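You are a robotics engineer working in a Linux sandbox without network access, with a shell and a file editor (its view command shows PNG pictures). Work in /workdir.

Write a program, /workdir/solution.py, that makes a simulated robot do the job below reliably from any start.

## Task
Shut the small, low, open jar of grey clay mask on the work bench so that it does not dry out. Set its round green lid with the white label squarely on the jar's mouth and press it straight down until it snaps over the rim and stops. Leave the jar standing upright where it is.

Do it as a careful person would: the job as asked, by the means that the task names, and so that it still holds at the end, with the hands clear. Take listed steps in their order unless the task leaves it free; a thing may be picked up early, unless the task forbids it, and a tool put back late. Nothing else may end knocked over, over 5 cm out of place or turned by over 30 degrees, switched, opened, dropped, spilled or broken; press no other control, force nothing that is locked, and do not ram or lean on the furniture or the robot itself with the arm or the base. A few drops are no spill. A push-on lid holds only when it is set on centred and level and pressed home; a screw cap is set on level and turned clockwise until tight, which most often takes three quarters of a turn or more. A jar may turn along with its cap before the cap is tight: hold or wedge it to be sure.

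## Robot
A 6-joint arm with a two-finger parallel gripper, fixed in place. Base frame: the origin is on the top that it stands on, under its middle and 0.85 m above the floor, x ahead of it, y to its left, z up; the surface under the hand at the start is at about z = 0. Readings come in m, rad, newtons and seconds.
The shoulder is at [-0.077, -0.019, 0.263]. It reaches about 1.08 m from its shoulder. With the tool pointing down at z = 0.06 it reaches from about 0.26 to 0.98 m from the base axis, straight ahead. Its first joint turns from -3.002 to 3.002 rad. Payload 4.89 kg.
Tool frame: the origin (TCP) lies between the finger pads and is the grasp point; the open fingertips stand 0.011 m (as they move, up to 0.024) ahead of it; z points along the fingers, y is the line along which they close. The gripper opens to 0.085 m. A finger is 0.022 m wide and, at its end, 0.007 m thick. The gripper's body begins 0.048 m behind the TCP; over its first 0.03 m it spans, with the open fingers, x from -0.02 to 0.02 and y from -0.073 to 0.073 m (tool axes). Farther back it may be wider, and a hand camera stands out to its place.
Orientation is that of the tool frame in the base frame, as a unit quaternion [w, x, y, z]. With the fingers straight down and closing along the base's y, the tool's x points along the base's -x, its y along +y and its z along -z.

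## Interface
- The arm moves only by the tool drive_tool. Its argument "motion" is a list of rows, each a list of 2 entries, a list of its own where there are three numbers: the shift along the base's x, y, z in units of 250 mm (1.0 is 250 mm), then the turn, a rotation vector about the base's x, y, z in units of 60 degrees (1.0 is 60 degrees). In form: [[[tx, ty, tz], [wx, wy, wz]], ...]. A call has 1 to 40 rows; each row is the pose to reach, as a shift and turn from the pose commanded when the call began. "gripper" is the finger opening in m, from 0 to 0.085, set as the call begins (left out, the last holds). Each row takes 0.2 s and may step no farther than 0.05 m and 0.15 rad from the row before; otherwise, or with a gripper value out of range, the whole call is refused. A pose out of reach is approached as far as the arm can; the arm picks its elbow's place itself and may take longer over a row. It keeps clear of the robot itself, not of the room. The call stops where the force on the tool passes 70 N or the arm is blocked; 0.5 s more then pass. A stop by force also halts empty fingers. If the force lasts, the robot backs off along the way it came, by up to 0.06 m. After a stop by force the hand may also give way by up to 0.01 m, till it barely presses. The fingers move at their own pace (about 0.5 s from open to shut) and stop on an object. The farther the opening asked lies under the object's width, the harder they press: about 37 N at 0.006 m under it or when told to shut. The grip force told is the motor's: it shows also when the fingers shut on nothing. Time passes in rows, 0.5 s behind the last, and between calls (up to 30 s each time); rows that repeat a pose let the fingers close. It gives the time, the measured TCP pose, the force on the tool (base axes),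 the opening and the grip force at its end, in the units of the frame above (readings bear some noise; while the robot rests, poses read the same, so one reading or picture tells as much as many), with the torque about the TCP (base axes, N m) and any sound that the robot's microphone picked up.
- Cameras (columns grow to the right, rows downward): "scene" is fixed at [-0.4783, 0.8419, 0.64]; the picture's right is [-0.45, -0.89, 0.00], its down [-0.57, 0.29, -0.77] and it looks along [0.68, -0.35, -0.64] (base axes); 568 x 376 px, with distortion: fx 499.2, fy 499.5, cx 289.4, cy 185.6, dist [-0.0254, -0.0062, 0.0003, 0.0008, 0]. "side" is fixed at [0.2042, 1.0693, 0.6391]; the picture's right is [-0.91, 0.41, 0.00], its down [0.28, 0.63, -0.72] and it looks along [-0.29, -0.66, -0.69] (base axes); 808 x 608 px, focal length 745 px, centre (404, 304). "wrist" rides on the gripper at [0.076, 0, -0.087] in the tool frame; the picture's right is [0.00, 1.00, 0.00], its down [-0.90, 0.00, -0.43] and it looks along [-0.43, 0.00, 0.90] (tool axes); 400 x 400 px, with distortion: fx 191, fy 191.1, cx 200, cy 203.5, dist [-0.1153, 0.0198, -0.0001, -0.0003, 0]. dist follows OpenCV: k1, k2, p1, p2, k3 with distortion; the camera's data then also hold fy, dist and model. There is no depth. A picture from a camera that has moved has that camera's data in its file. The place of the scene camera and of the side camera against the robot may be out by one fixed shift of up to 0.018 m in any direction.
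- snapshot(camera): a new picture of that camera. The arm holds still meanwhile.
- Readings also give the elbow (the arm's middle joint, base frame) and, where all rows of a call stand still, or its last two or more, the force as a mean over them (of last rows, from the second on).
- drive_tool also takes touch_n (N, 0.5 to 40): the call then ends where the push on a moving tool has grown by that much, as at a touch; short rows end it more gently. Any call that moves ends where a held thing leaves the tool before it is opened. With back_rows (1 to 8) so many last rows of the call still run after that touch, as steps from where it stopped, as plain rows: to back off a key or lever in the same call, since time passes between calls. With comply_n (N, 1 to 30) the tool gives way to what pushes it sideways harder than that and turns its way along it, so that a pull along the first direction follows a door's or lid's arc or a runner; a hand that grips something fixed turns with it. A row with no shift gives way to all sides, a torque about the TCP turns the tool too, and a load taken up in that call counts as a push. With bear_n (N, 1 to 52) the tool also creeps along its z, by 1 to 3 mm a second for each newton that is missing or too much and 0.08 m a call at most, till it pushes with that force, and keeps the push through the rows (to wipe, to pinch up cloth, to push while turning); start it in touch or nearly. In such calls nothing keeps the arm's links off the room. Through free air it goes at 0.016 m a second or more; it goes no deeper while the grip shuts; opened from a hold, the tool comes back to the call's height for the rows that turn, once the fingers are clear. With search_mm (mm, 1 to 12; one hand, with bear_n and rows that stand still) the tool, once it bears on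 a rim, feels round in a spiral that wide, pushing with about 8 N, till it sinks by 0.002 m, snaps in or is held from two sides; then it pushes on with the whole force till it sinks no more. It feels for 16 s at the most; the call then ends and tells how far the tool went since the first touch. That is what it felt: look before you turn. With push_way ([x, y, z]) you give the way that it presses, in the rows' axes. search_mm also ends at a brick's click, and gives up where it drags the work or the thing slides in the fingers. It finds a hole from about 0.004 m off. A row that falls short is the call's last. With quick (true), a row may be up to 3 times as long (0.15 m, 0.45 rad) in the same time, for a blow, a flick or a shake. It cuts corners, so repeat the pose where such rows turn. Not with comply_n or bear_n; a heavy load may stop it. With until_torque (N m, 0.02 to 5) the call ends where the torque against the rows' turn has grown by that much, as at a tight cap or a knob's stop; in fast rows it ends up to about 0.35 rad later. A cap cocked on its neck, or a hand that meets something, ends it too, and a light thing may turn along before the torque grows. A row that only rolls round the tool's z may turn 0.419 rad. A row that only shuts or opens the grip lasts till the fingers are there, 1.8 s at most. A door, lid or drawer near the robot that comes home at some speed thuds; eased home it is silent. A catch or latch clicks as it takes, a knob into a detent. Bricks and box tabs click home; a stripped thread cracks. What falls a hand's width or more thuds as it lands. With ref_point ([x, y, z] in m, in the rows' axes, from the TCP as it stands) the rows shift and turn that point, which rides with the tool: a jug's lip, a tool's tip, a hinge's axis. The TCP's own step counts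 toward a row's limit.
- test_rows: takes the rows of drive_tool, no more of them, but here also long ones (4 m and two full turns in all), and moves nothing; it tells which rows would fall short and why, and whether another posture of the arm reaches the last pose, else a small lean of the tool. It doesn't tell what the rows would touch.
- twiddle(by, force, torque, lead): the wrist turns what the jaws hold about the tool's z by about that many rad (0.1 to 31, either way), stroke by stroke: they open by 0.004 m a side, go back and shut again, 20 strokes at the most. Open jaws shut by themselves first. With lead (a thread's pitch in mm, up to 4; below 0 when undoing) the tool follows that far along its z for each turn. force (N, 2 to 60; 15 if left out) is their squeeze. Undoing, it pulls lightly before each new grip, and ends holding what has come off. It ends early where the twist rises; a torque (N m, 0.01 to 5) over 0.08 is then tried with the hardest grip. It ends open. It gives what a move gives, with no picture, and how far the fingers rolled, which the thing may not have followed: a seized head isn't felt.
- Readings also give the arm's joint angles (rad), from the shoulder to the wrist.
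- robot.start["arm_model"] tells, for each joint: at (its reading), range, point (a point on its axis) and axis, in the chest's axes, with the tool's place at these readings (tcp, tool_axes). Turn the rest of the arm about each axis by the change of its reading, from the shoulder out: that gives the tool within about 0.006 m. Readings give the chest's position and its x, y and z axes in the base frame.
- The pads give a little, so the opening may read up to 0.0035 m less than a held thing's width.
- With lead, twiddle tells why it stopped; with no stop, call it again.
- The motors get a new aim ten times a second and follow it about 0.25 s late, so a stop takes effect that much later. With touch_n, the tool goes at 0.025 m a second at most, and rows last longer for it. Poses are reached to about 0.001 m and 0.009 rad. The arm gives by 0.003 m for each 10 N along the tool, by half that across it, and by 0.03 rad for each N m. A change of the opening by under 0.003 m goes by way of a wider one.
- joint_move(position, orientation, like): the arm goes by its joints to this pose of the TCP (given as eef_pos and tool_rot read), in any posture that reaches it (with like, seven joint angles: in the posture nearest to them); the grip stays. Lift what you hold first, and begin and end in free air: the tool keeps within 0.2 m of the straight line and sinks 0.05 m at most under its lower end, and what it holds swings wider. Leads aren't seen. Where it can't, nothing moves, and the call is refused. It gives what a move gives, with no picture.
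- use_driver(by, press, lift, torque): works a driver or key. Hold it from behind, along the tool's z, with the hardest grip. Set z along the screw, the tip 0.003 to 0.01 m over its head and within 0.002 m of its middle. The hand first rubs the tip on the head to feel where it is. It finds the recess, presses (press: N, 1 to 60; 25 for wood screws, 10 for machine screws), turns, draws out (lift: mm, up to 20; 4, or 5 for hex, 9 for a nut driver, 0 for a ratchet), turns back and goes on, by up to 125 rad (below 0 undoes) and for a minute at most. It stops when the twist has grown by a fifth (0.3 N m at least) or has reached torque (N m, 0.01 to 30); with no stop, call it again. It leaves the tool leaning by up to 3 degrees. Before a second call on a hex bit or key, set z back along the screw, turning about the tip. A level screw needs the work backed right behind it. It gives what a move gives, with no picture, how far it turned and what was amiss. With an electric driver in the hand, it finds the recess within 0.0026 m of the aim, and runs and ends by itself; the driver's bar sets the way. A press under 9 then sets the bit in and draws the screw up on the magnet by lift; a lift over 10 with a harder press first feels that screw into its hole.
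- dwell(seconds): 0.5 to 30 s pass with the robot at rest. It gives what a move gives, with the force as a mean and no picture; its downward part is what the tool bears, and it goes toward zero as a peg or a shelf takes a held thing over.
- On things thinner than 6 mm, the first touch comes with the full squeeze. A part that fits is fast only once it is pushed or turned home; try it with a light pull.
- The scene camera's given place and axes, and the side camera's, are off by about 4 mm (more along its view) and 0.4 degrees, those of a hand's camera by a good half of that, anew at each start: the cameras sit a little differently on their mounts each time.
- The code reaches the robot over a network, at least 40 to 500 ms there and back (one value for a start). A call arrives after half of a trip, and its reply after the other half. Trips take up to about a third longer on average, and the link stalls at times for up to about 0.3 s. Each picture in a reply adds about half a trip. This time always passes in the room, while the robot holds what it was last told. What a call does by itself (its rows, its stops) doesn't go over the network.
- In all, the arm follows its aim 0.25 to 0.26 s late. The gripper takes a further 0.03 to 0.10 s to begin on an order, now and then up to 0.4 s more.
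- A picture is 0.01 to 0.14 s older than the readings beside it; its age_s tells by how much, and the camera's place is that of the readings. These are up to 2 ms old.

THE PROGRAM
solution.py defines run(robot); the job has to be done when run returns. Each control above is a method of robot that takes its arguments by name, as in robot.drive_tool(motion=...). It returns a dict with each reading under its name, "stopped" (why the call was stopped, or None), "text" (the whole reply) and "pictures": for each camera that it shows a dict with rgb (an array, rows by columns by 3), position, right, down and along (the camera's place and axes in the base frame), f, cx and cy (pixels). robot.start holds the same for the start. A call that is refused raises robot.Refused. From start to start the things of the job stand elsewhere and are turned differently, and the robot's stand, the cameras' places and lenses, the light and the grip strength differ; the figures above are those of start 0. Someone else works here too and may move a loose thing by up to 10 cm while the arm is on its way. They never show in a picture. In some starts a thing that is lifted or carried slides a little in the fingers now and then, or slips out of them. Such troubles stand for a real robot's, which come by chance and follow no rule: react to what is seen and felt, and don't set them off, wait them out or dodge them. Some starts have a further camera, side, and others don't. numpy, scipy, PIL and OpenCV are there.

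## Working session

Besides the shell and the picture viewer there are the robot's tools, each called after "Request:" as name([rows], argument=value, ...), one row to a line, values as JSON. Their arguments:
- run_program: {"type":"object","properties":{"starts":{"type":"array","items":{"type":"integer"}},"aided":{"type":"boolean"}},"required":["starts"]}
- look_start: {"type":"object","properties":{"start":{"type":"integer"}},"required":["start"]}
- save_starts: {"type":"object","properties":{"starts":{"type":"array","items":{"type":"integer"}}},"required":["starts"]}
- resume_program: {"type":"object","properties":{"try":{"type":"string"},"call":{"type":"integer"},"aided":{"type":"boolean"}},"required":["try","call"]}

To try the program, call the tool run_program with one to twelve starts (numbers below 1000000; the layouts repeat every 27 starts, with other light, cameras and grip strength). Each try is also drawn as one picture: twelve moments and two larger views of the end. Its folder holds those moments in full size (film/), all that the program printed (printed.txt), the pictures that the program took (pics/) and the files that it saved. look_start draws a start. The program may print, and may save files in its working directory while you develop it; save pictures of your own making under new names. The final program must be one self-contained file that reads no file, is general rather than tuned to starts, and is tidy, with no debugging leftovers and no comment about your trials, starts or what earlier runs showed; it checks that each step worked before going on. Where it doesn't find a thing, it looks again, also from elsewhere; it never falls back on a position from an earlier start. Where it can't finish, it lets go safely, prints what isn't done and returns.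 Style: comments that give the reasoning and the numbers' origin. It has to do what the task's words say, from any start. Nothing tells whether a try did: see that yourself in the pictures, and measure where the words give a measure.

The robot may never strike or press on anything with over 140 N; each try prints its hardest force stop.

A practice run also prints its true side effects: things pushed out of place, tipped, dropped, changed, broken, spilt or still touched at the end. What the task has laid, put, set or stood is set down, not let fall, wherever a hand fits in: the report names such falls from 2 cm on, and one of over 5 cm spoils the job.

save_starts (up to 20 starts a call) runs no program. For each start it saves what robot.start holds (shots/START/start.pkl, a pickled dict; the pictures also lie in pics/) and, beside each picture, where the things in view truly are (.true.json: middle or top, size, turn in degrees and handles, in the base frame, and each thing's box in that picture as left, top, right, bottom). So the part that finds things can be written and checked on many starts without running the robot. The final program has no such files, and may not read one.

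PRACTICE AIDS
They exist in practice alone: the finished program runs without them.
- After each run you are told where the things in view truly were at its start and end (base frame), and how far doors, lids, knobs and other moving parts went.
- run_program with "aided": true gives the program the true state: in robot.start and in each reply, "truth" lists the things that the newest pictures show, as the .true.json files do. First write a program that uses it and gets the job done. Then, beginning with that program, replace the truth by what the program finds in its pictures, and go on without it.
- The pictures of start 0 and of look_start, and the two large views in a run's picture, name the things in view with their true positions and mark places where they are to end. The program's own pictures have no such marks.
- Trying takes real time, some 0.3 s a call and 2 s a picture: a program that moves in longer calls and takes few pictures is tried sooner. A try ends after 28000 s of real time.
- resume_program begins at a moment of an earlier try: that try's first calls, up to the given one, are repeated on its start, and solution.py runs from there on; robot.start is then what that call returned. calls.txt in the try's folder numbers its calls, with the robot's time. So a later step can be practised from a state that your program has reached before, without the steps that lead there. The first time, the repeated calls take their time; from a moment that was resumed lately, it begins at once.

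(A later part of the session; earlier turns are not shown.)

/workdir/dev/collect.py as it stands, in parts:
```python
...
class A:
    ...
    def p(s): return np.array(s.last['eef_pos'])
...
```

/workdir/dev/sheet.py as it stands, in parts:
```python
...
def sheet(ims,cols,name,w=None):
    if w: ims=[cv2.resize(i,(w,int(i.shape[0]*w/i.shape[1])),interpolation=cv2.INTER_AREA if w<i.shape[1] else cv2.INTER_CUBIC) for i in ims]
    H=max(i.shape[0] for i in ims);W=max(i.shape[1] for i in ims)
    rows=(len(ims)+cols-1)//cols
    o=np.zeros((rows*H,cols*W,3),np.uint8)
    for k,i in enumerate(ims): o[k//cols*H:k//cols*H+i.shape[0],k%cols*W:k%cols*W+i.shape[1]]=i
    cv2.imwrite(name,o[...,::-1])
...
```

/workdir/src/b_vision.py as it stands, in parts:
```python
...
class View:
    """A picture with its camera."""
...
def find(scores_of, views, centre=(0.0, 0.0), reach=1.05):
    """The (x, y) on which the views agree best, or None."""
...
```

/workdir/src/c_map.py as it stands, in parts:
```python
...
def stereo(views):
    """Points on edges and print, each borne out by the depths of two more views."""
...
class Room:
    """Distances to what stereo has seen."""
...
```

```bash
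cd /workdir; cat src/c_map.py; cat dev/collect.py
```

```text
# ---------------------------------------------------------------- the map

CLEAR_ROWS = 226    # of the hand camera's picture; the open fingers begin below
MARGIN = (30, 25)   # pixels by which that part grows when it is straightened
NEARNESS = np.linspace(1 / 1.1, 1 / 0.17, 110)  # 1/depth, in steps of about a pixel
MISMATCH = 0.12     # cap on the difference of log brightness, for hidden points


def straightened(view):
    """The picture's fine detail without distortion (NaN outside), and its matrix."""
    matrix = view.matrix.copy()
    matrix[:2, 2] += MARGIN
    width = view.rgb.shape[1]
    x, y = cv2.initUndistortRectifyMap(view.matrix, view.dist, None, matrix,
                                       (width + 2 * MARGIN[0], CLEAR_ROWS + MARGIN[1]),
                                       cv2.CV_32FC1)
    log = np.log(np.maximum(cv2.remap(view.rgb, x, y, cv2.INTER_CUBIC), 0) + 20)
    # Shade and sheen move with the hand, so most of the broad tones are taken out.
    detail = cv2.GaussianBlur(log, (0, 0), 0.6) - 0.7 * cv2.GaussianBlur(log, (0, 0), 4)
    detail[(x < 2) | (x > width - 3) | (y < 4) | (y > CLEAR_ROWS)] = np.nan
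    return detail, matrix


def sweep(view, detail, matrix, others):
    """1/depth of the pixels on edges that match the other pictures at one depth only."""
    costs = []
    for nearness in NEARNESS:
        total, count = 0.25 * MISMATCH, np.float32(0.5)
        for other, other_detail in others:
            shift = np.outer(other.axes @ (view.position - other.position), UP) * nearness
            warp = matrix @ (other.axes @ view.axes.T + shift) @ np.linalg.inv(matrix)
            seen = cv2.warpPerspective(other_detail, warp, detail.shape[1::-1],
                                       flags=cv2.INTER_LINEAR | cv2.WARP_INVERSE_MAP,
                                       borderValue=(np.nan,) * 3)
            miss = cv2.transform(cv2.absdiff(seen, detail), np.full((1, 3), 1 / 3))
            miss = cv2.GaussianBlur(miss, (5, 5), 1.5)
            total = total + np.where(np.isfinite(miss), np.minimum(miss, MISMATCH), 0)
            count = count + np.isfinite(miss)
        costs.append(np.where(count > 2, total / count, MISMATCH))
    costs = np.array(costs)
    best = costs.argmin(0).clip(1, len(costs) - 2)
    before, least, after = (np.take_along_axis(costs, best[None] + k, 0)[0] for k in (-1, 0, 1))
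    rival = np.where(abs(np.arange(len(costs))[:, None, None] - best) > 4, costs, MISMATCH).min(0)
    between = 0.5 * (before - after) / np.maximum(before + after - 2 * least, 1e-6)
    slope = np.hypot(*(cv2.Sobel(detail, cv2.CV_32F, *d) for d in ((1, 0), (0, 1)))).max(2) / 8
    sure = (least < 0.85 * rival) & (slope > 0.015) & (abs(between) <= 0.5)
    return np.where(sure, NEARNESS[best] + between * (NEARNESS[1] - NEARNESS[0]), np.nan)


def stereo(views):
    """Points on edges and print, each borne out by the depths of two more views."""
    details, matrices = zip(*map(straightened, views))
    matrix = matrices[0]
    depths = []
    for view, detail in zip(views, details):
        order = np.argsort([np.linalg.norm(v.position - view.position) for v in views])
        depths.append(sweep(view, detail, matrix, [(views[k], details[k]) for k in order[1:5]]))
    cloud = []
    for view, nearness in zip(views, depths):
        y, x = np.nonzero(np.isfinite(nearness))
        local = np.c_[x, y, np.ones(len(x))] @ np.linalg.inv(matrix).T / nearness[y, x, None]
        points = view.position + local @ view.axes
        votes = 0
        for other, its_nearness in zip(views, depths):
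            seen = (points - other.position) @ other.axes.T @ matrix.T
            there = ndimage.map_coordinates(its_nearness, (seen[:, 1::-1] / seen[:, 2:]).T,
                                            order=0, cval=np.nan)
            votes = votes + (abs(there - 1 / seen[:, 2]) < 0.06)
        cloud.append(points[votes >= 3])
    return np.concatenate(cloud)


# The arm, from robot.start["arm_model"].
BASE = np.array([0.06, 0.0, 0.263])     # on the first axis, at the shoulder's height
UPPER_ARM, FOREARM = 0.425, 0.392
FOREARM_SIDE, TOOL_SIDE = 0.007, 0.134  # to the left of the first axis
WRIST_LINK, TOOL_LINK = 0.100, 0.242
LINK_RADIUS = 0.041

# Balls (x, y, z, radius in tool axes) that hold the open hand, sized from the
# robot's description and pictures: fingers, body, camera, and the box opposite it.
HAND = np.array(
    [(0, side * y, z, r) for side in (-1, 1) for y, z, r in (
        (0.047, 0.004, 0.012), (0.049, -0.016, 0.013), (0.055, -0.036, 0.018),
        (0.053, -0.062, 0.023), (0.055, -0.086, 0.018), (0.025, -0.07, 0.025))]
    + [(0, 0, -z, LINK_RADIUS) for z in np.linspace(0.10, 0.275, 8)]
    + [(0.078, 0, -0.10, 0.028), (0.05, 0, -0.12, 0.022)]
    + [(-0.04, 0, -0.11, 0.025), (-0.04, 0, -0.135, 0.025)]
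    # and the lid between the fingertips
    + [(x, y, 0.012, 0.015) for x in (-0.02, 0.02) for y in (-0.012, 0.012)])


def tool_axes(poses):
    """Rotation matrices of poses: the tool points down, turned by yaw, then leant."""
    poses = np.asarray(poses)
    c, s, zero = np.cos(poses[..., 5]), np.sin(poses[..., 5]), np.zeros(poses.shape[:-1])
    down = np.stack([c, s, zero, s, -c, zero, zero, zero, zero - 1], -1)
    lean = Rotation.from_rotvec(np.stack([poses[..., 3], poses[..., 4], zero], -1))
    return lean.as_matrix() @ down.reshape(*zero.shape, 3, 3)


def arm_balls(poses):
    """Middles and radii of balls round hand, wrist and forearm; and which poses
    the arm reaches in its starting posture."""
    axes = tool_axes(poses)
    hand = poses[:, None, :3] + HAND[:, :3] @ axes.transpose(0, 2, 1)
    third = poses[:, :3] - TOOL_LINK * axes[:, :, 2]    # the wrist's joints, from the tool back
    x, y, _ = (third - BASE).T
    span = np.maximum(np.hypot(x, y), 0.2)
    heading = np.arctan2(y, x) - np.arcsin(TOOL_SIDE / span)
    ahead = np.c_[np.cos(heading), np.sin(heading), 0 * heading]
    left = np.cross(UP, ahead)
    link = np.cross(axes[:, :, 2], left)
    link /= np.linalg.norm(link, axis=1, keepdims=True)
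    second = third - WRIST_LINK * link
    first = second - (TOOL_SIDE - FOREARM_SIDE) * left
    out, high = ((first - BASE) * ahead).sum(1), first[:, 2] - BASE[2]
    far = np.hypot(out, high)
    rise = np.arctan2(high, out) + np.arccos(np.clip(
        (UPPER_ARM ** 2 + far ** 2 - FOREARM ** 2) / (2 * UPPER_ARM * far), -1, 1))
    elbow = BASE + FOREARM_SIDE * left + UPPER_ARM * (
        np.cos(rise)[:, None] * ahead + np.sin(rise)[:, None] * UP)
    # Each joint's housing juts out 0.03 beyond the next link.
    links = [a[:, None] + (b - a)[:, None] * np.linspace(0, 1, n + 1)[1:, None] for a, b, n in (
        (third, second - 0.03 * link, 5), (second, first - 0.03 * left, 6), (first, elbow, 12))]
    balls = np.concatenate([hand, *links], 1)
    radii = np.r_[HAND[:, 3], np.full(balls.shape[1] - len(HAND), LINK_RADIUS)]
    # The last joint ends at 3.05; a lean turns it by up to 0.2 more than reckoned here.
    reached = ((far < UPPER_ARM + FOREARM - 0.006) & (span > 0.28)
               & (abs(heading + np.pi - poses[:, 5]) < 2.8))
    return balls, radii, reached


class Room:
    """Distances to what stereo has seen."""

    VOXEL = 0.0075
    TALLEST = 0.36      # what is seen below this stands on the bench

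    def __init__(self, points, eye, lid, jar):
        self.jar = jar

        def away(place):
            return np.linalg.norm(points[:, :2] - place[:2], axis=1)

        # Leave out the bench with its depth noise, the robot and the job's two things.
        points = points[(points[:, 2] > 0.018) & (away(BASE) > 0.25)
                        & ((away(lid) > 0.05) | (points[:, 2] > 0.04))
                        & ((away(jar) > 0.05) | (points[:, 2] > 0.075))]
        # A real edge gives dozens of points to the centimetre, a false match few.
        points = points[cKDTree(points).query_ball_point(points, 0.01, return_length=True) >= 15]
        # What hangs higher, like a shelf, shows only its front: fill in behind it.
        high = points[points[:, 2] > self.TALLEST]
        behind = (high - eye) * [1, 1, 0]
        behind /= np.linalg.norm(behind, axis=1, keepdims=True)
        points = np.concatenate([points] + [high + behind * d for d in np.arange(0, 0.25, 0.01)])

        places = np.array([BASE[:2], lid, jar])
        self.corner = np.append(places.min(0) - 0.4, 0.0)
        shape = ((np.append(places.max(0) + 0.4, 0.8) - self.corner) / self.VOXEL).astype(int)
        cells = np.round((points - self.corner) / self.VOXEL).astype(int)
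        solid = np.zeros(shape, bool)
        solid[tuple(cells[((cells >= 0) & (cells < shape)).all(1)].T)] = True
        level = int(self.TALLEST / self.VOXEL)
        solid[..., level::-1] = np.logical_or.accumulate(solid[..., level::-1], axis=2)
        solid[..., level + 1:] = np.logical_or.accumulate(solid[..., level + 1:], axis=2)
        self.distances = ndimage.distance_transform_edt(~solid, self.VOXEL).astype(np.float32)

    def clearance(self, poses, mind_jar=True):
        """The least gap between arm and room at each pose; -0.1 out of reach."""
        balls, radii, reached = arm_balls(np.atleast_2d(poses))
        cells = np.moveaxis((balls - self.corner) / self.VOXEL, -1, 0)
        gaps = ndimage.map_coordinates(self.distances, cells, order=1, mode="nearest")
        if mind_jar:
            beside = np.linalg.norm(balls[..., :2] - self.jar, axis=-1) - JAR_RADIUS
            gaps = np.minimum(gaps, np.hypot(np.maximum(beside, 0),
                                             np.maximum(balls[..., 2] - JAR_HEIGHT, 0)))
        return np.where(reached, (gaps - radii).min(1), -0.1)


# ---------------------------------------------------------------- ways

SWING = np.array([1, 1, 1, 0.25, 0.25, 0.09])   # how far wrist and camera go per unit of pose
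ROOMY = 0.035       # a gap that needs no widening
TIGHT = 0.008       # the least gap: map and arm are each good to about 0.004
LOWEST = 0.06       # of the TCP on a way; a leaning lid hangs 0.035 lower
MOST_LEAN = 0.55


def legs_cost(room, starts, ends):
    """For straight legs: their cost and least gap. Short, low and roomy is cheap;
    low, because a lid that slips out should not fall far."""
    lengths = np.linalg.norm((ends - starts) * SWING, axis=1)
    counts = (lengths / 0.01).astype(int) + 1
    firsts = np.cumsum(counts) - counts
    leg = np.repeat(np.arange(len(counts)), counts)
    share = (np.arange(len(leg)) - firsts[leg] + 0.5) / counts[leg]
    poses = starts[leg] + (ends - starts)[leg] * share[:, None]
    gaps = np.concatenate([room.clearance(part)
                           for part in np.array_split(poses, len(poses) // 20000 + 1)])
    rate = (1 + 4 * poses[:, 2] + 30 * np.maximum(1 - gaps / ROOMY, 0) ** 2
            + 1000 * (gaps < TIGHT))
    return np.add.reduceat(rate, firsts) * lengths / counts, np.minimum.reduceat(gaps, firsts)


def plan_way(room, start, goal):
    """Poses to pass from start to goal: straight if there is room, else the best
    way through a net of random poses, which is then pulled taut."""
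    ends = np.array([start, goal])
    at_ends = room.clearance(ends).min()
    if legs_cost(room, ends[:1], ends[1:])[1][0] >= min(ROOMY, at_ends - 0.001):
        return [goal]
    low = np.r_[ends[:, :2].min(0) - 0.2, LOWEST, -MOST_LEAN, -MOST_LEAN, ends[:, 5].min() - 1.2]
    high = np.r_[ends[:, :2].max(0) + 0.2, 0.42, MOST_LEAN, MOST_LEAN, ends[:, 5].max() + 1.2]
    random = np.random.default_rng(0)
    for count in (2000, 6000):
        # Half lie anywhere, half round the two ends, where the room is narrowest.
        spread = random.normal(size=(count, 6)) * random.uniform(0.01, 0.07, (count, 1)) / SWING
        nodes = np.r_[random.uniform(low, high, (count, 6)),
                      np.clip(ends[random.integers(2, size=count)] + spread + [0, 0, 0.04, 0, 0, 0],
                              low, high)]
        nodes = np.r_[ends, nodes[room.clearance(nodes) > TIGHT]]
        near = cKDTree(nodes * SWING).query(nodes * SWING, min(11, len(nodes)))[1]
        pairs = np.c_[np.repeat(near[:, 0], near.shape[1] - 1), near[:, 1:].ravel()]
        a, b = np.unique(np.sort(np.r_[pairs, [(0, 1)]]), axis=0).T
        net = coo_matrix((legs_cost(room, nodes[a], nodes[b])[0], (a, b)), (len(nodes),) * 2)
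        towards = dijkstra(net, directed=False, indices=1, return_predecessors=True)[1]
        chain = [0]
        while chain[-1] != 1:
            chain.append(towards[chain[-1]])
        way = pull_taut(room, nodes[chain], low, high, random)
        if legs_cost(room, way[:-1], way[1:])[1].min() >= min(TIGHT, at_ends - 0.001):
            return list(way[1:])
    raise Trouble("the map shows no clear way for the arm")


def pull_taut(room, way, low, high, random):
    """Drop or shift the way's corners one by one for as long as that pays."""
    way = list(way)
    for size in np.geomspace(0.04, 0.004, 12):
        for k in range(len(way) - 2, 0, -1):
            before, corner, after = way[k - 1:k + 2]
            pulls = random.uniform(0, 1, (60, 1)) ** 2 * ((before + after) / 2 - corner)
            shifted = np.clip(corner + pulls + random.normal(size=(60, 6)) * size / SWING / 2,
                              low, high)
            tries = np.r_[[before, corner], shifted]
            costs = (legs_cost(room, np.tile(before, (len(tries), 1)), tries)[0]
                     + legs_cost(room, tries, np.tile(after, (len(tries), 1)))[0])
            if costs[0] < 1.01 * costs.min():
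                del way[k]
            else:
                way[k] = tries[costs.argmin()]
    return np.array(way)


import numpy as np, cv2, pickle
from scipy.spatial.transform import Rotation as Rot
UP=np.array([0,0,1.])
def down(yaw):
    c,s=np.cos(yaw),np.sin(yaw)
    return Rot.from_matrix(np.array([[c,s,0],[s,-c,0],[0,0,-1.]]).T)
class A:
    def __init__(s,robot):
        s.r=robot; s.last=robot.start; s.log=[robot.start]
    @property
    def p(s): return np.array(s.last['eef_pos'])
    @property
    def R(s):
        w,x,y,z=s.last['tool_rot']; return Rot.from_quat([x,y,z,w])
    def note(s,r,tag=''):
        r['tag']=tag
        s.log.append(r)
        if 'eef_pos' in r: s.last=r
        if r['stopped']: print(r['stopped'])
        return r
    def go(s,p,R=None,step=0.03,tag='',**k):
        d=np.array(p)-s.p; w=np.zeros(3) if R is None else (R*s.R.inv()).as_rotvec()
        n=int(max(2,np.ceil(np.linalg.norm(d)/step)+1,np.ceil(np.linalg.norm(w)/0.09)+1))
        t=(1-np.cos(np.pi*np.arange(1,n+1)/n))/2
        rows=[[list(d*i/0.25),list(w*i/np.radians(60))] for i in t]
        return s.note(s.r.drive_tool(motion=rows,**k),tag)
    def snap(s,c,tag=''):
        r=s.note(s.r.snapshot(camera=c),tag); r['pose']=(s.last['eef_pos'],s.last['tool_rot'],s.last['joint angles']); return r
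    def save(s): pickle.dump(s.log,open('log.pkl','wb'))
def run(robot):
    a=A(robot)
    try:
        B=np.array([0.06,0,0])
        u=np.array([-0.04,0.82,0]) if a.p[1]>0.18 else np.array([0.56,-0.02,0]); u/=np.linalg.norm(u)
        left=np.cross(UP,u); R=down(np.arctan2(left[1],left[0]))
        a.go([a.p[0],a.p[1],0.37])
        rs=np.linspace(0.42,0.75,7)
        for i,r in enumerate(rs):
            a.go(B+r*u+UP*(0.38+0.06*(i%2))-left*0.04*(1-2*((i//2)%2)),R); a.snap('wrist','down')
        Rt=Rot.from_rotvec(-u*np.radians(55))*R
        if Rt.apply(UP)@left>0: Rt=Rot.from_rotvec(u*np.radians(55))*R
        for i,r in enumerate(rs[::-1]):
            a.go(B+r*u+UP*(0.52+0.07*(i%2))-left*0.08,Rt); a.snap('wrist','right')
        a.snap('scene'); a.snap('side')
    finally: a.save()
```

```bash
cd /workdir; cat dev/mvs.py | sed -n 1,200p; cat dev/sheet.py; cat dev/t_label.py; cat dev/t_find.py; ls runs/006_start1 runs/005_start5
```

```text
import numpy as np, cv2, pickle, sys, time
class View:
    def __init__(s,pic):
        s.rgb=pic['rgb']; s.pos=np.array(pic['position'],float)
        u,_,vt=np.linalg.svd(np.array([pic['right'],pic['down'],pic['along']],float)); s.axes=u@vt
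        s.K=np.array([[pic['f'],0,pic['cx']],[0,pic.get('fy',pic['f']),pic['cy']],[0,0,1.]])
        s.dist=np.array(pic.get('dist',np.zeros(5)),float)
def flat(v,rows=226):
    K=v.K.copy(); K[0,2]+=30; K[1,2]+=25
    mx,my=cv2.initUndistortRectifyMap(v.K,v.dist,None,K,(460,rows+25),cv2.CV_32FC1)
    img=cv2.remap(v.rgb.astype(np.float32),mx,my,cv2.INTER_CUBIC)
    ok=(mx>2)&(mx<397)&(my>4)&(my<rows)
    return img,ok,K
def sweep(views,i,F):
    ref=views[i]; img,ok,K=F[i]
    others=sorted((j for j in range(len(views)) if j!=i),key=lambda j:np.linalg.norm(views[j].pos-ref.pos))[:4]
    inv=np.linspace(1/1.1,1/0.17,110)
    h,w=ok.shape
    cost=np.empty((len(inv),h,w),np.float32)
    Ki=np.linalg.inv(K)
    ones=np.ones((1,3),np.float32)/3
    for k,q in enumerate(inv):
        tot=np.zeros((h,w),np.float32); n=np.zeros((h,w),np.float32)
        for j in others:
            o=views[j]
            H=K@(o.axes@ref.axes.T+q*np.outer(o.axes@(ref.pos-o.pos),[0,0,1]))@Ki
            fl=cv2.INTER_LINEAR|cv2.WARP_INVERSE_MAP
            d=cv2.transform(cv2.absdiff(cv2.warpPerspective(F[j][0],H,(w,h),flags=fl,borderValue=(np.nan,)*3),img),ones)
            d=cv2.GaussianBlur(d,(5,5),1.5)
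            good=np.isfinite(d)
            tot+=np.where(good,np.minimum(d,CAP),0); n+=good
        cost[k]=np.where(n>=2,(tot+0.5*CAP*0.5)/(n+0.5),CAP)
    best=cost.argmin(0); c0=cost.min(0)
    far=np.abs(np.arange(len(inv))[:,None,None]-best)>4
    c1=np.where(far,cost,CAP).min(0)
    b=np.clip(best,1,len(inv)-2); yy,xx=np.indices((h,w))
    a,c=cost[b-1,yy,xx],cost[b+1,yy,xx]
    q=inv[b]+np.clip(0.5*(a-c)/np.maximum(a+c-2*c0,1e-6),-.5,.5)*(inv[1]-inv[0])
    g=np.nan_to_num(img)
    grad=np.hypot(cv2.Sobel(g,cv2.CV_32F,1,0),cv2.Sobel(g,cv2.CV_32F,0,1)).max(2)/8
    good=np.isfinite(img[...,0])&(c0<UNIQ*c1)&(grad>GRAD)&(b==best)
    return np.where(good,q,np.nan)
CAP=0.12; UNIQ=0.85; GRAD=0.015
def cloud(views):
    F=[]
    for v in views:
        img,ok,K=flat(v)
        img=np.log(np.maximum(img,0)+20)
        img=cv2.GaussianBlur(img,(0,0),0.6)-cv2.GaussianBlur(img,(0,0),4)*0.7
        img[~ok]=np.nan
        F.append((img,ok,K))
    Q=[sweep(views,i,F) for i in range(len(views))]
    out=[];org=[]
    for i,v in enumerate(views):
        y,x=np.nonzero(np.isfinite(Q[i]))
        P=v.pos+(np.c_[x,y,np.ones(len(x))]@np.linalg.inv(K).T/Q[i][y,x,None])@v.axes
        votes=np.zeros(len(P))
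        for j,o in enumerate(views):
            if j==i: continue
            c=(P-o.pos)@o.axes.T@K.T
            xx=np.clip(np.round(c[:,0]/c[:,2]),0,459).astype(int); yy=np.clip(np.round(c[:,1]/c[:,2]),0,250).astype(int)
            votes+=np.abs(Q[j][yy,xx]-1/c[:,2])<0.06
        out.append(P[votes>=2]); org.append(np.tile(v.pos,((votes>=2).sum(),1)))
    return np.concatenate(out),np.concatenate(org),Q
def draw(P,extra=None):
    S=700
    top=np.zeros((int(1.1*S),int(0.95*S),3),np.uint8); side=np.zeros((int(0.75*S),int(0.95*S),3),np.uint8);fr=np.zeros((int(1.1*S),int(0.75*S),3),np.uint8)
    P=P[(P[:,2]>0.012)&(P[:,2]<0.74)&(P[:,0]>-0.25)&(P[:,0]<0.69)&(P[:,1]>0.1)&(P[:,1]<1.19)]; P=P[np.argsort(P[:,2])]
    col=cv2.applyColorMap(np.clip(P[:,2]/0.55*255,0,255).astype(np.uint8)[:,None],cv2.COLORMAP_TURBO)[:,0]
    X=((P[:,0]+0.25)*S).astype(int);Y=((1.2-P[:,1])*S).astype(int);Z=((0.75-P[:,2])*S).astype(int)
    for g in np.arange(0,1.2,0.1):
        k=int(g*S)
        top[k:k+1]=50; top[:,k+35:k+36]=50; side[:,k+35:k+36]=50; side[k+35:k+36]=50; fr[k:k+1]=50; fr[:,k+35:k+36]=50
    top[Y,X]=col; side[Z,X]=col; m=P[:,0]<0.4; fr[Y[m],Z[m]]=col[m]
    side=np.vstack([side,np.zeros((top.shape[0]-side.shape[0],side.shape[1],3),np.uint8)])
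    return np.hstack([top,side,fr])
if __name__=='__main__':
    L=pickle.load(open(sys.argv[1]+'/log.pkl','rb'))
    Ps=[]
    for tag in('down','right'):
        vs=[View(r['pictures']['wrist']) for r in L[1:] if r.get('tag')==tag]
        t=time.time(); P,O,Q=cloud(vs); print(tag,len(P),time.time()-t); Ps.append(P)
    cv2.imwrite('dev/c.png',draw(np.concatenate(Ps)))
import pickle,cv2,numpy as np,sys
def sheet(ims,cols,name,w=None):
    if w: ims=[cv2.resize(i,(w,int(i.shape[0]*w/i.shape[1])),interpolation=cv2.INTER_AREA if w<i.shape[1] else cv2.INTER_CUBIC) for i in ims]
    H=max(i.shape[0] for i in ims);W=max(i.shape[1] for i in ims)
    rows=(len(ims)+cols-1)//cols
    o=np.zeros((rows*H,cols*W,3),np.uint8)
    for k,i in enumerate(ims): o[k//cols*H:k//cols*H+i.shape[0],k%cols*W:k%cols*W+i.shape[1]]=i
    cv2.imwrite(name,o[...,::-1])
if __name__=='__main__':
  for a,b in((0,12),(12,24),(24,36)):
    ims=[]
    for i in range(a,b):
        s=pickle.load(open(f'shots/{i}/start.pkl','rb'))
        im=s['pictures']['scene']['rgb'].copy(); cv2.putText(im,str(i),(5,25),0,0.9,(255,255,0),2); ims.append(im)
    sheet(ims,3,f'dev/scene{a}.png')
import pickle
exec(open('src/a_head.py').read()+open('src/b_vision.py').read())
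for run in ('003_start5','005_start32','005_start59'):
  L=pickle.load(open(f'runs/{run}/log.pkl','rb'))
  for i,r in enumerate(L):
    if 'eef_pos' in r: last=r
    if 'wrist' in r.get('pictures',{}):
        t=[t for t in r['truth'] if t['name']=='lid']
        if not t: continue
        c=np.array(t[0]['centre'])+[0,0,0.004]; v=View(r['pictures']['wrist'],True)
        f=fit_label(v,c+[0.006,-0.005,0.003])
        if f is None: print(run,i,None); continue
        print(run,i,'d=%.3f'%np.linalg.norm(c-v.position),((f[0]-c)*1000).round(1),np.degrees(f[1][:2]).round(1),t[0]['tilt'],((f[0]-last['eef_pos'])*1000).round(1))
import sys,json,pickle,time,glob
exec(open('src/a_head.py').read()+open('src/b_vision.py').read())
def truth(i):
    d={}
    for f in glob.glob(f'shots/{i}/pics/*.true.json'):
        for t in json.load(open(f))['things']: d[t['name']]=np.array(t['centre'])
    return d
LID={0:.82,1:.87,2:.77,3:.82,4:.87,5:.82,6:.82,8:.82,9:.77,10:.77,11:.82,12:.87,13:.82,14:.87,15:.82,16:.77,17:.77,18:.82,19:None,20:.77,21:.77,22:.82,23:.77,24:.82,25:.77,26:.82}
for i in sorted(int(p.split('/')[1]) for p in glob.glob('shots/*')):
    s=pickle.load(open(f'shots/{i}/start.pkl','rb')); T=truth(i)
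    lid=np.array([.62,-.02]) if i%27==7 else np.array([.02,LID[i%27] or .82])
    line=f'{i:3d} '
    for name,fn,tr in(('L',lid_scores,lid),('J',jar_scores,T['clay mask jar'][:2])):
        for c,p in s['pictures'].items():
            sc,pl=fn(View(p,c=='wrist'),(0,0),1.05); sc[np.linalg.norm(pl,axis=-1)>1.05]=0; near=np.linalg.norm(pl-tr,axis=-1)<0.04
            b=sc[near].argmax()
            line+=f'{name}{c[:2]} {sc[near].max():.2f}/{sc[~near].max():.2f} {np.linalg.norm(pl[near][b]-tr)*1000:2.0f}|'
    print(line)
runs/005_start5:
calls.txt
film
film.png
log.pkl
pics
printed.txt
solution.py

runs/006_start1:
calls.txt
film
film.png
log.pkl
pics
printed.txt
solution.py
```

```bash
cd /workdir; cat > dev/t_map.py <<'E'
import sys,pickle,time,os
sys.path.insert(0,'dev')
exec(open('src/a_head.py').read()+open('src/b_vision.py').read()+open('src/c_map.py').read())
from mvs import draw
for s in (1,4,7,9,10,17):
    L=pickle.load(open(f'runs/006_start{s}/log.pkl','rb'))
    t=time.time(); P=[];V=[]
    for tag in('down','right'):
        vs=[View(r['pictures']['wrist'],True) for r in L[1:] if r.get('tag')==tag]
        V+=vs
        P.append(stereo(vs))
    P=np.concatenate(P); t1=time.time()
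    V+=[View(p,c=='wrist') for c,p in L[0]['pictures'].items()]
    lid=find(lid_scores,V); jar=find(jar_scores,V); t2=time.time()
    eye=np.mean([v.position for v in V[:14]],0)
    room=Room(P,eye,lid,jar); t3=time.time()
    print(s,len(P),lid,jar,t1-t,t2-t1,t3-t2)
    pickle.dump((P,eye,lid,jar),open(f'dev/cloud{s}.pkl','wb'))
E
python3 dev/t_map.py
```

```text
1 178354 [0.0175732  0.87299416] [0.33646332 0.80927335] 8.650644779205322 9.42153286933899 1.071760654449463
4 159439 [0.01849147 0.86888154] [-0.00852811  0.554441  ] 9.25977873802185 8.83729362487793 0.828427791595459
7 151382 [ 0.61903766 -0.01844866] [0.75180043 0.05248025] 7.750274181365967 8.008716344833374 0.6202027797698975
9 188618 [0.01825878 0.7697505 ] [0.37027771 0.6429646 ] 6.76920747756958 8.181055068969727 1.0492544174194336
10 0 [0.01999087 0.76614849] [0.37461608 0.52137753] 7.168479681015015 8.565670490264893 0.1976006031036377
17 189849 [0.01763516 0.7665768 ] [0.14592038 0.83398998] 7.154900074005127 8.69961404800415 0.912559986114502
```

```bash
cd /workdir; cat > dev/t3.py <<'E'
import sys,pickle,time,os
sys.path.insert(0,'dev')
exec(open('src/a_head.py').read()+open('src/b_vision.py').read()+open('src/c_map.py').read())
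from sheet import sheet
for s in (10,9):
    L=pickle.load(open(f'runs/006_start{s}/log.pkl','rb'))
    ps=[r['pictures']['wrist'] for r in L[1:] if r.get('tag') in('down','right')]
    print({k:v for k,v in ps[0].items() if k!='rgb'}, ps[0]['rgb'].shape, ps[0]['rgb'].dtype)
    if s==10: sheet([p['rgb'] for p in ps],5,'dev/c.png',300)
E
python3 dev/t3.py; for i in $(seq 0 39); do python3 - <<E
import pickle
s=pickle.load(open('shots/$i/start.pkl','rb')); p=s['pictures']['wrist']; print($i,p['rgb'].shape,p['f'],p['cx'],p['cy'],p.get('dist'),list(s['pictures']))
E
done
```

```text
{'position': array([0.1725, 0.2728, 0.4629]), 'right': array([-0.0156,  0.9999,  0.001 ]), 'down': array([0.9023, 0.0137, 0.431 ]), 'along': array([ 0.4309,  0.0076, -0.9023]), 'f': 191.0, 'cx': 200.0, 'cy': 203.5, 'fy': 191.1, 'dist': array([-1.153e-01,  1.980e-02, -1.000e-04, -3.000e-04,  0.000e+00]), 'model': 'radial', 'age_s': 0.02} (400, 400, 3) uint8
{'position': array([0.0044, 0.4171, 0.4679]), 'right': array([-4.910e-02,  9.988e-01,  5.000e-04]), 'down': array([0.9006, 0.044 , 0.4324]), 'along': array([ 0.4319,  0.0217, -0.9017]), 'f': 191.0, 'cx': 200.0, 'cy': 203.5, 'fy': 191.1, 'dist': array([-1.153e-01,  1.980e-02, -1.000e-04, -3.000e-04,  0.000e+00]), 'model': 'radial', 'age_s': 0.051} (400, 400, 3) uint8
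0 (400, 400, 3) 191.0 200.0 203.5 [-1.153e-01  1.980e-02 -1.000e-04 -3.000e-04  0.000e+00] ['scene', 'wrist', 'side']
1 (400, 400, 3) 191.0 200.0 203.5 [-1.153e-01  1.980e-02 -1.000e-04 -3.000e-04  0.000e+00] ['scene', 'wrist', 'side']
2 (400, 400, 3) 191.0 200.0 203.5 [-1.153e-01  1.980e-02 -1.000e-04 -3.000e-04  0.000e+00] ['scene', 'wrist', 'side']
3 (400, 400, 3) 191.0 200.0 203.5 [-1.153e-01  1.980e-02 -1.000e-04 -3.000e-04  0.000e+00] ['scene', 'wrist', 'side']
4 (400, 400, 3) 191.0 200.0 203.5 [-1.153e-01  1.980e-02 -1.000e-04 -3.000e-04  0.000e+00] ['scene', 'wrist', 'side']
5 (400, 400, 3) 191.0 200.0 203.5 [-1.153e-01  1.980e-02 -1.000e-04 -3.000e-04  0.000e+00] ['scene', 'wrist', 'side']
6 (400, 400, 3) 191.0 200.0 203.5 [-1.153e-01  1.980e-02 -1.000e-04 -3.000e-04  0.000e+00] ['scene', 'wrist', 'side']
7 (400, 400, 3) 191.0 200.0 203.5 [-1.153e-01  1.980e-02 -1.000e-04 -3.000e-04  0.000e+00] ['scene', 'wrist', 'side']
8 (400, 400, 3) 191.0 200.0 203.5 [-1.153e-01  1.980e-02 -1.000e-04 -3.000e-04  0.000e+00] ['scene', 'wrist', 'side']
9 (400, 400, 3) 191.0 200.0 203.5 [-1.153e-01  1.980e-02 -1.000e-04 -3.000e-04  0.000e+00] ['scene', 'wrist', 'side']
10 (400, 400, 3) 191.0 200.0 203.5 [-1.153e-01  1.980e-02 -1.000e-04 -3.000e-04  0.000e+00] ['scene', 'wrist', 'side']
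11 (400, 400, 3) 191.0 200.0 203.5 [-1.153e-01  1.980e-02 -1.000e-04 -3.000e-04  0.000e+00] ['scene', 'wrist', 'side']
12 (400, 400, 3) 191.0 200.0 203.5 [-1.153e-01  1.980e-02 -1.000e-04 -3.000e-04  0.000e+00] ['scene', 'wrist', 'side']
13 (400, 400, 3) 191.0 200.0 203.5 [-1.153e-01  1.980e-02 -1.000e-04 -3.000e-04  0.000e+00] ['scene', 'wrist', 'side']
14 (400, 400, 3) 191.0 200.0 203.5 [-1.153e-01  1.980e-02 -1.000e-04 -3.000e-04  0.000e+00] ['scene', 'wrist', 'side']
15 (400, 400, 3) 191.0 200.0 203.5 [-1.153e-01  1.980e-02 -1.000e-04 -3.000e-04  0.000e+00] ['scene', 'wrist', 'side']
16 (400, 400, 3) 191.0 200.0 203.5 [-1.153e-01  1.980e-02 -1.000e-04 -3.000e-04  0.000e+00] ['scene', 'wrist', 'side']
17 (400, 400, 3) 191.0 200.0 203.5 [-1.153e-01  1.980e-02 -1.000e-04 -3.000e-04  0.000e+00] ['scene', 'wrist', 'side']
18 (400, 400, 3) 191.0 200.0 203.5 [-1.153e-01  1.980e-02 -1.000e-04 -3.000e-04  0.000e+00] ['scene', 'wrist', 'side']
19 (400, 400, 3) 191.0 200.0 203.5 [-1.153e-01  1.980e-02 -1.000e-04 -3.000e-04  0.000e+00] ['scene', 'wrist', 'side']
20 (400, 400, 3) 191.0 200.0 203.5 [-1.153e-01  1.980e-02 -1.000e-04 -3.000e-04  0.000e+00] ['scene', 'wrist', 'side']
21 (400, 400, 3) 191.0 200.0 203.5 [-1.153e-01  1.980e-02 -1.000e-04 -3.000e-04  0.000e+00] ['scene', 'wrist', 'side']
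22 (400, 400, 3) 191.0 200.0 203.5 [-1.153e-01  1.980e-02 -1.000e-04 -3.000e-04  0.000e+00] ['scene', 'wrist', 'side']
23 (400, 400, 3) 191.0 200.0 203.5 [-1.153e-01  1.980e-02 -1.000e-04 -3.000e-04  0.000e+00] ['scene', 'wrist', 'side']
24 (400, 400, 3) 191.0 200.0 203.5 [-1.153e-01  1.980e-02 -1.000e-04 -3.000e-04  0.000e+00] ['scene', 'wrist', 'side']
25 (400, 400, 3) 191.0 200.0 203.5 [-1.153e-01  1.980e-02 -1.000e-04 -3.000e-04  0.000e+00] ['scene', 'wrist', 'side']
26 (400, 400, 3) 191.0 200.0 203.5 [-1.153e-01  1.980e-02 -1.000e-04 -3.000e-04  0.000e+00] ['scene', 'wrist', 'side']
27 (400, 400, 3) 191.0 200.0 203.5 [-1.153e-01  1.980e-02 -1.000e-04 -3.000e-04  0.000e+00] ['scene', 'wrist', 'side']
28 (400, 400, 3) 191.0 200.0 203.5 [-1.153e-01  1.980e-02 -1.000e-04 -3.000e-04  0.000e+00] ['scene', 'wrist', 'side']
29 (400, 400, 3) 191.0 200.0 203.5 [-1.153e-01  1.980e-02 -1.000e-04 -3.000e-04  0.000e+00] ['scene', 'wrist', 'side']
30 (400, 400, 3) 191.0 200.0 203.5 [-1.153e-01  1.980e-02 -1.000e-04 -3.000e-04  0.000e+00] ['scene', 'wrist', 'side']
31 (400, 400, 3) 191.0 200.0 203.5 [-1.153e-01  1.980e-02 -1.000e-04 -3.000e-04  0.000e+00] ['scene', 'wrist', 'side']
32 (400, 400, 3) 191.0 200.0 203.5 [-1.153e-01  1.980e-02 -1.000e-04 -3.000e-04  0.000e+00] ['scene', 'wrist', 'side']
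33 (400, 400, 3) 191.0 200.0 203.5 [-1.153e-01  1.980e-02 -1.000e-04 -3.000e-04  0.000e+00] ['scene', 'wrist', 'side']
34 (400, 400, 3) 191.0 200.0 203.5 [-1.153e-01  1.980e-02 -1.000e-04 -3.000e-04  0.000e+00] ['scene', 'wrist', 'side']
35 (400, 400, 3) 191.0 200.0 203.5 [-1.153e-01  1.980e-02 -1.000e-04 -3.000e-04  0.000e+00] ['scene', 'wrist', 'side']
36 (400, 400, 3) 191.0 200.0 203.5 [-1.153e-01  1.980e-02 -1.000e-04 -3.000e-04  0.000e+00] ['scene', 'wrist', 'side']
37 (400, 400, 3) 191.0 200.0 203.5 [-1.153e-01  1.980e-02 -1.000e-04 -3.000e-04  0.000e+00] ['scene', 'wrist', 'side']
38 (400, 400, 3) 191.0 200.0 203.5 [-1.153e-01  1.980e-02 -1.000e-04 -3.000e-04  0.000e+00] ['scene', 'wrist', 'side']
39 (400, 400, 3) 191.0 200.0 203.5 [-1.153e-01  1.980e-02 -1.000e-04 -3.000e-04  0.000e+00] ['scene', 'wrist', 'side']
```

View /workdir/dev/c.png

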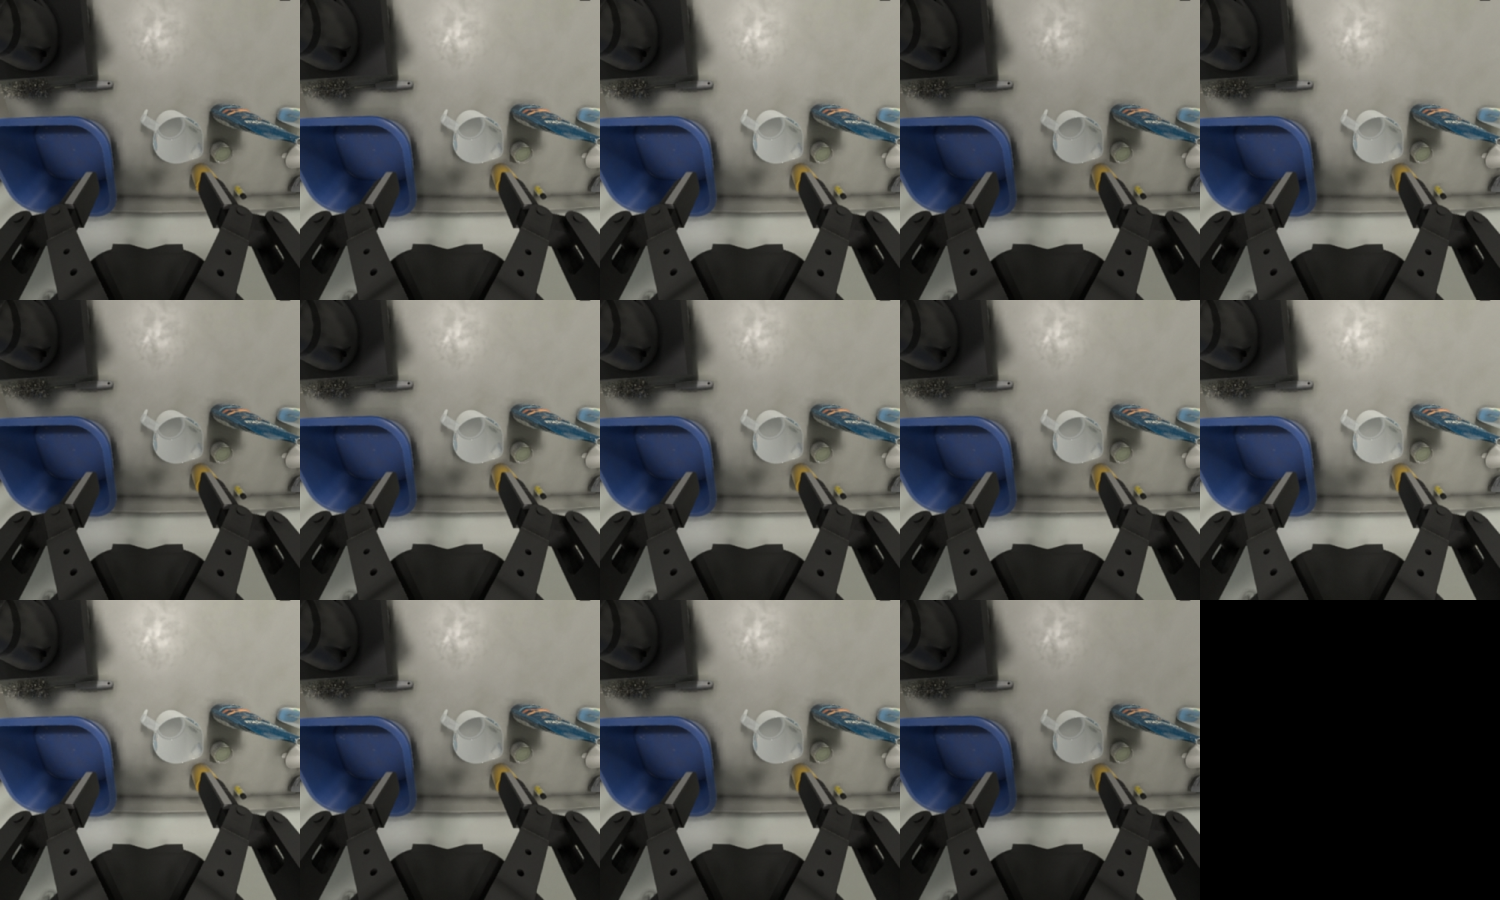

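```bash
cd /workdir; head -c 2500 runs/006_start10/printed.txt; echo; head -8 runs/006_start10/calls.txt | cut -c1-300; python3 - <<'E'
import pickle,numpy as np
L=pickle.load(open('runs/006_start10/log.pkl','rb'))
for r in L[:8]:
    if 'eef_pos' in r: print(r['eef_pos'],r['tool_rot'],r['joint angles'],r['contact_force'],r.get('stopped'))
print(L[2]['text'])
for i in range(27):
    s=pickle.load(open(f'shots/{i}/start.pkl','rb')); print(i,s['eef_pos'],np.round(s['joint angles'],2))
E
```

```text
1 1.3 s drive_tool
2 3.3 s drive_tool
3 3.5 s snapshot
4 4.7 s drive_tool
5 5.0 s snapshot
6 6.1 s drive_tool
7 6.4 s snapshot
8 7.5 s drive_tool
[0.3332, 0.1986, 0.3342] [0.0, 0.0, 1.0, 0.0] [0.222, -0.424, 0.0, 2.185, 1.761, 1.571, 0.222] [-0.2, 0.3, 0.3] None
[0.333, 0.1991, 0.3702] [0.0, 0.0, 1.0, 0.0] [0.222, -0.438, 0.0, 2.1, 1.663, 1.571, 0.222] [-0.7, 0.2, 0.1] None
[0.2483, 0.2742, 0.3746] [0.0, -0.008, 1.0, 0.001] [0.553, -0.456, 0.0, 2.098, 1.644, 1.569, 0.538] [0.3, -0.3, -0.4] None
[0.2485, 0.2742, 0.3746] [0.001, -0.008, 1.0, 0.001] [0.553, -0.456, 0.0, 2.098, 1.644, 1.571, 0.538] [0.4, 0.3, -0.1] None
[0.2484, 0.2742, 0.3746] [0.001, -0.008, 1.0, 0.001] [0.553, -0.456, 0.0, 2.098, 1.644, 1.571, 0.538] [-0.1, -0.8, 0.0] None
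time: 3.3
eef_pos: [0.2483, 0.2742, 0.3746]
tool_rot: [0.0, -0.008, 1.0, 0.001]
contact_force: [0.3, -0.3, -0.4]
wrist_torque: [0.0, 0.01, 0.0]
opening: 0.0854
finger_force: 0.1
joint angles: [0.553, -0.456, 0.0, 2.098, 1.644, 1.569, 0.538]
elbow: [-0.105, -0.0901, 0.6422]
out of reach, approached as far as the arm can: row 6 (row 6: the arm would meet the robot's body; short by 0.035 m and 0.0 rad)
joints allow a turn about the tool's z of: [2.443, -3.491]
chest position: [0.0, 0.0001, 0.2631]
chest axes: [[1.0, 0.0001, 0.0], [-0.0001, 1.0, 0.0], [0.0, 0.0, 1.0]]
0 [-0.1331, 0.4173, 0.2956] [ 1.71 -0.05  0.    2.01  1.96  1.57  1.71]
1 [0.2106, 0.4544, 0.281] [0.97 0.01 0.   2.   2.   1.57 0.97]
2 [0.3224, 0.3484, 0.2276] [ 0.61 -0.03  0.    2.19  2.16  1.57  0.61]
3 [-0.0701, 0.4449, 0.3199] [ 1.56 -0.07  0.    1.96  1.9   1.57  1.56]
4 [-0.2251, 0.5674, 0.2268] [1.82 0.42 0.   1.63 2.05 1.57 1.82]
5 [0.0885, 0.6046, 0.2419] [1.3  0.34 0.   1.71 2.05 1.57 1.3 ]
6 [-0.2125, 0.381, 0.2719] [ 1.9  -0.    0.    2.04  2.03  1.57  1.9 ]
7 [0.3444, -0.3264, 0.2946] [-1.17 -0.12  0.    2.08  1.96  1.57 -1.17]
8 [-0.0659, 0.6211, 0.3054] [1.56 0.35 0.   1.52 1.87 1.57 1.56]
9 [0.0032, 0.6448, 0.3248] [1.45 0.37 0.   1.44 1.81 1.57 1.45]
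10 [0.3332, 0.1986, 0.3342] [ 0.22 -0.42  0.    2.18  1.76  1.57  0.22]
11 [-0.1391, 0.4861, 0.2951] [1.7  0.11 0.   1.85 1.96 1.57 1.7 ]
12 [0.3543, 0.3643, 0.3051] [ 0.6  -0.04  0.    1.98  1.94  1.57  0.6 ]
13 [-0.0975, 0.5379, 0.3062] [1.61 0.18 0.   1.74 1.92 1.57 1.61]
14 [0.3113, 0.4662, 0.2621] [0.82 0.15 0.   1.9  2.05 1.57 0.82]
15 [0.3073, 0.4687, 0.2434] [0.83 0.17 0.   1.92 2.09 1.57 0.83]
16 [0.1405, 0.5456, 0.2812] [1.18 0.18 0.   1.8  1.98 1.57 1.18]
17 [-0.059, 0.6107, 0.2803] [1.55 0.34 0.   1.6  1.94 1.57 1.55]
18 [0.0759, 0.5682, 0.3165] [1.31 0.19 0.   1.7  1.89 1.57 1.31]
19 [-0.1943, 0.4268, 0.2906] [1.84 0.04 0.   1.93 1.98 1.57 1.84]
20 [0.33, 0.3405, 0.2619] [ 0.59 -0.08  0.    2.13  2.06  1.57  0.59]
21 [0.0685, 0.5766, 0.2621] [1.32 0.26 0.   1.76 2.02 1.57 1.32]
22 [0.0647, 0.4273, 0.242] [ 1.24 -0.07  0.    2.18  2.12  1.57  1.24]
23 [-0.2038, 0.5395, 0.2848] [1.8  0.29 0.   1.66 1.95 1.57 1.8 ]
24 [0.3208, 0.3583, 0.2448] [ 0.64 -0.03  0.    2.14  2.11  1.57  0.64]
25 [0.3311, 0.3067, 0.2347] [ 0.51 -0.11  0.    2.24  2.13  1.57  0.52]
26 [-0.1068, 0.6162, 0.264] [1.62 0.39 0.   1.57 1.96 1.57 1.62]
```

```bash
cd /workdir; python3 - <<'E'
import json,glob,numpy as np
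for i in range(27):
    d={}
    for f in glob.glob(f'shots/{i}/pics/*.true.json'):
        for t in json.load(open(f))['things']: d[t['name']]=np.array(t['centre'])
    j=d['clay mask jar']; print(i,j[:2],round(float(np.hypot(j[0]-.06,j[1])),3),end=' | ')
E
cat > solution.py <<'E'
import numpy as np,re
from scipy.spatial.transform import Rotation as Rot
def run(robot):
    p=np.array(robot.start['eef_pos']); B=np.array([0.06,0,0])
    first=True
    for z in (0.06,0.2,0.37,0.5):
      for az in (20,45,60,90,110):
        u=np.array([np.cos(np.radians(az)),np.sin(np.radians(az)),0])
        pts=[B+u*0.5+[0,0,z]]+[B+u*r+[0,0,z] for r in np.arange(0.44,0.19,-0.02)]
        rows=[[list((q-p)/0.25),[0,0,0]] for q in pts]
        r=robot.test_rows(motion=rows)
        if first: print(r.keys()); first=False
        print(z,az,r['text'][:330].replace('\n',' / '))
E
```

```text
0 [0.04  0.659] 0.659 | 1 [0.339 0.807] 0.854 | 2 [0.142 0.624] 0.629 | 3 [0.109 0.501] 0.503 | 4 [-0.009  0.555] 0.559 | 5 [0.048 0.501] 0.501 | 6 [0.118 0.579] 0.582 | 7 [0.752 0.051] 0.694 | 8 [0.128 0.467] 0.472 | 9 [0.371 0.641] 0.712 | 10 [0.379 0.522] 0.612 | 11 [0.107 0.713] 0.715 | 12 [0.159 0.637] 0.645 | 13 [0.115 0.48 ] 0.483 | 14 [0.103 0.564] 0.566 | 15 [-0.013  0.726] 0.73 | 16 [0.039 0.467] 0.467 | 17 [0.148 0.836] 0.841 | 18 [0.048 0.581] 0.581 | 19 [0.064 0.526] 0.526 | 20 [-0.008  0.447] 0.452 | 21 [0.07  0.614] 0.614 | 22 [0.009 0.608] 0.61 | 23 [0.144 0.68 ] 0.685 | 24 [0.099 0.456] 0.458 | 25 [0.062 0.594] 0.594 | 26 [0.158 0.588] 0.596 | 
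```

Request:
run_program(starts=[10])

```text
start 10: the program ran to its end; ended at 6 s after 20 calls; force stops 0; side effects: none; picture: runs/007_start10/film.png
truly, at the start (base frame, m): clay mask jar middle [0.379, 0.522, 0.025], turned 78.0 degrees; measuring jug middle [0.29, 0.33, 0.073], turned -120.0 degrees; washing up bowl middle [0.4, 0.0, 0.075], turned -90.0 degrees; bottle brush middle [0.175, 0.0, 0.032], turned -88.0 degrees; open refill pouch middle [0.25, 0.52, 0.126], turned 82.0 degrees; plastic tumbler middle [0.47, 0.47, 0.046], turned -90.0 degrees
truly, at the end (base frame, m): clay mask jar middle [0.379, 0.522, 0.025], turned 78.0 degrees; measuring jug middle [0.29, 0.33, 0.073], turned -120.0 degrees; washing up bowl middle [0.4, 0.0, 0.075], turned -90.0 degrees; bottle brush middle [0.175, 0.0, 0.032], turned -88.0 degrees; open refill pouch middle [0.25, 0.52, 0.126], turned 82.0 degrees; plastic tumbler middle [0.47, 0.47, 0.046], turned -90.0 degrees
 14 (row 14: the arm would meet the robot's body; short by 0.016 m and 0.0 rad; no clear posture reaches the last pose from here; it does with the tool turned by [-0.262, 0.0, 0.0] rad about the base axes)
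0.2 45 would fall short: row 14 (row 14: the arm would meet the robot's body; short by 0.018 m and 0.0 rad; no clear posture reaches the last pose from here; it does with the tool turned by [-0.262, 0.0, 0.0] rad about the base axes)
0.2 60 would fall short: row 14 (row 14: the arm would meet the robot's body; short by 0.016 m and 0.0 rad; no clear posture reaches the last pose from here; it does with the tool turned by [-0.192, 0.192, 0.0] rad about the base axes)
0.2 90 would fall short: row 8, 9, 10, 11, 12, 13, 14 (row 8: the arm would meet the robot's body; short by 0.009 m and 0.0 rad; no clear posture reaches the last pose from here; it does with the tool turned by [0.0, -0.524, 0.0] rad about the base axes)
0.2 110 would fall short: row 1, 2, 3, 4, 5, 6, 7, 8, 9, 10, 11, 12, 13, 14 (row 1: the arm would meet the robot's body; short by 0.415 m and 0.0 rad; no clear posture reaches the last pose from here; it does with the tool turned by [0.0, -0.262, 0.0] rad about the base axes)
0.37 20 every row is in reach
0.37 45 every row is in reach
0.37 60 would fall short: row 6, 7, 8, 9, 10, 11, 12, 13, 14 (row 6: the arm would meet the robot's body; short by 0.014 m and 0.0 rad; another posture of the arm reaches the last pose)
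0.37 90 would fall short: row 1, 2, 3, 4, 5, 6, 7, 8, 9, 10, 11, 12, 13, 14 (row 1: the arm would meet the robot's body; short by 0.289 m and 0.0 rad; another posture of the arm reaches the last pose)
0.37 110 would fall short: row 1, 2, 3, 4, 5, 6, 7, 8, 9, 10, 11, 12, 13, 14 (row 1: the arm would meet the robot's body; short by 0.405 m and 0.0 rad; another posture of the arm reaches the last pose)
0.5 20 every row is in reach
0.5 45 every row is in reach
0.5 60 would fall short: row 6, 7, 8, 9, 10, 11, 12, 13, 14 (row 6: the arm would meet the robot's body; short by 0.01 m and 0.0 rad; another posture of the arm reaches the last pose)
0.5 90 would fall short: row 1, 2, 3, 4, 5, 6, 7, 8, 9, 10, 11, 12, 13, 14 (row 1: the arm would meet the robot's body; short by 0.313 m and 0.0 rad; another posture of the arm reaches the last pose)
0.5 110 would fall short: row 1, 2, 3, 4, 5, 6, 7, 8, 9, 10, 11, 12, 13, 14 (row 1: the arm would meet the robot's body; short by 0.426 m and 0.0 rad; another posture of the arm reaches the last pose)
```

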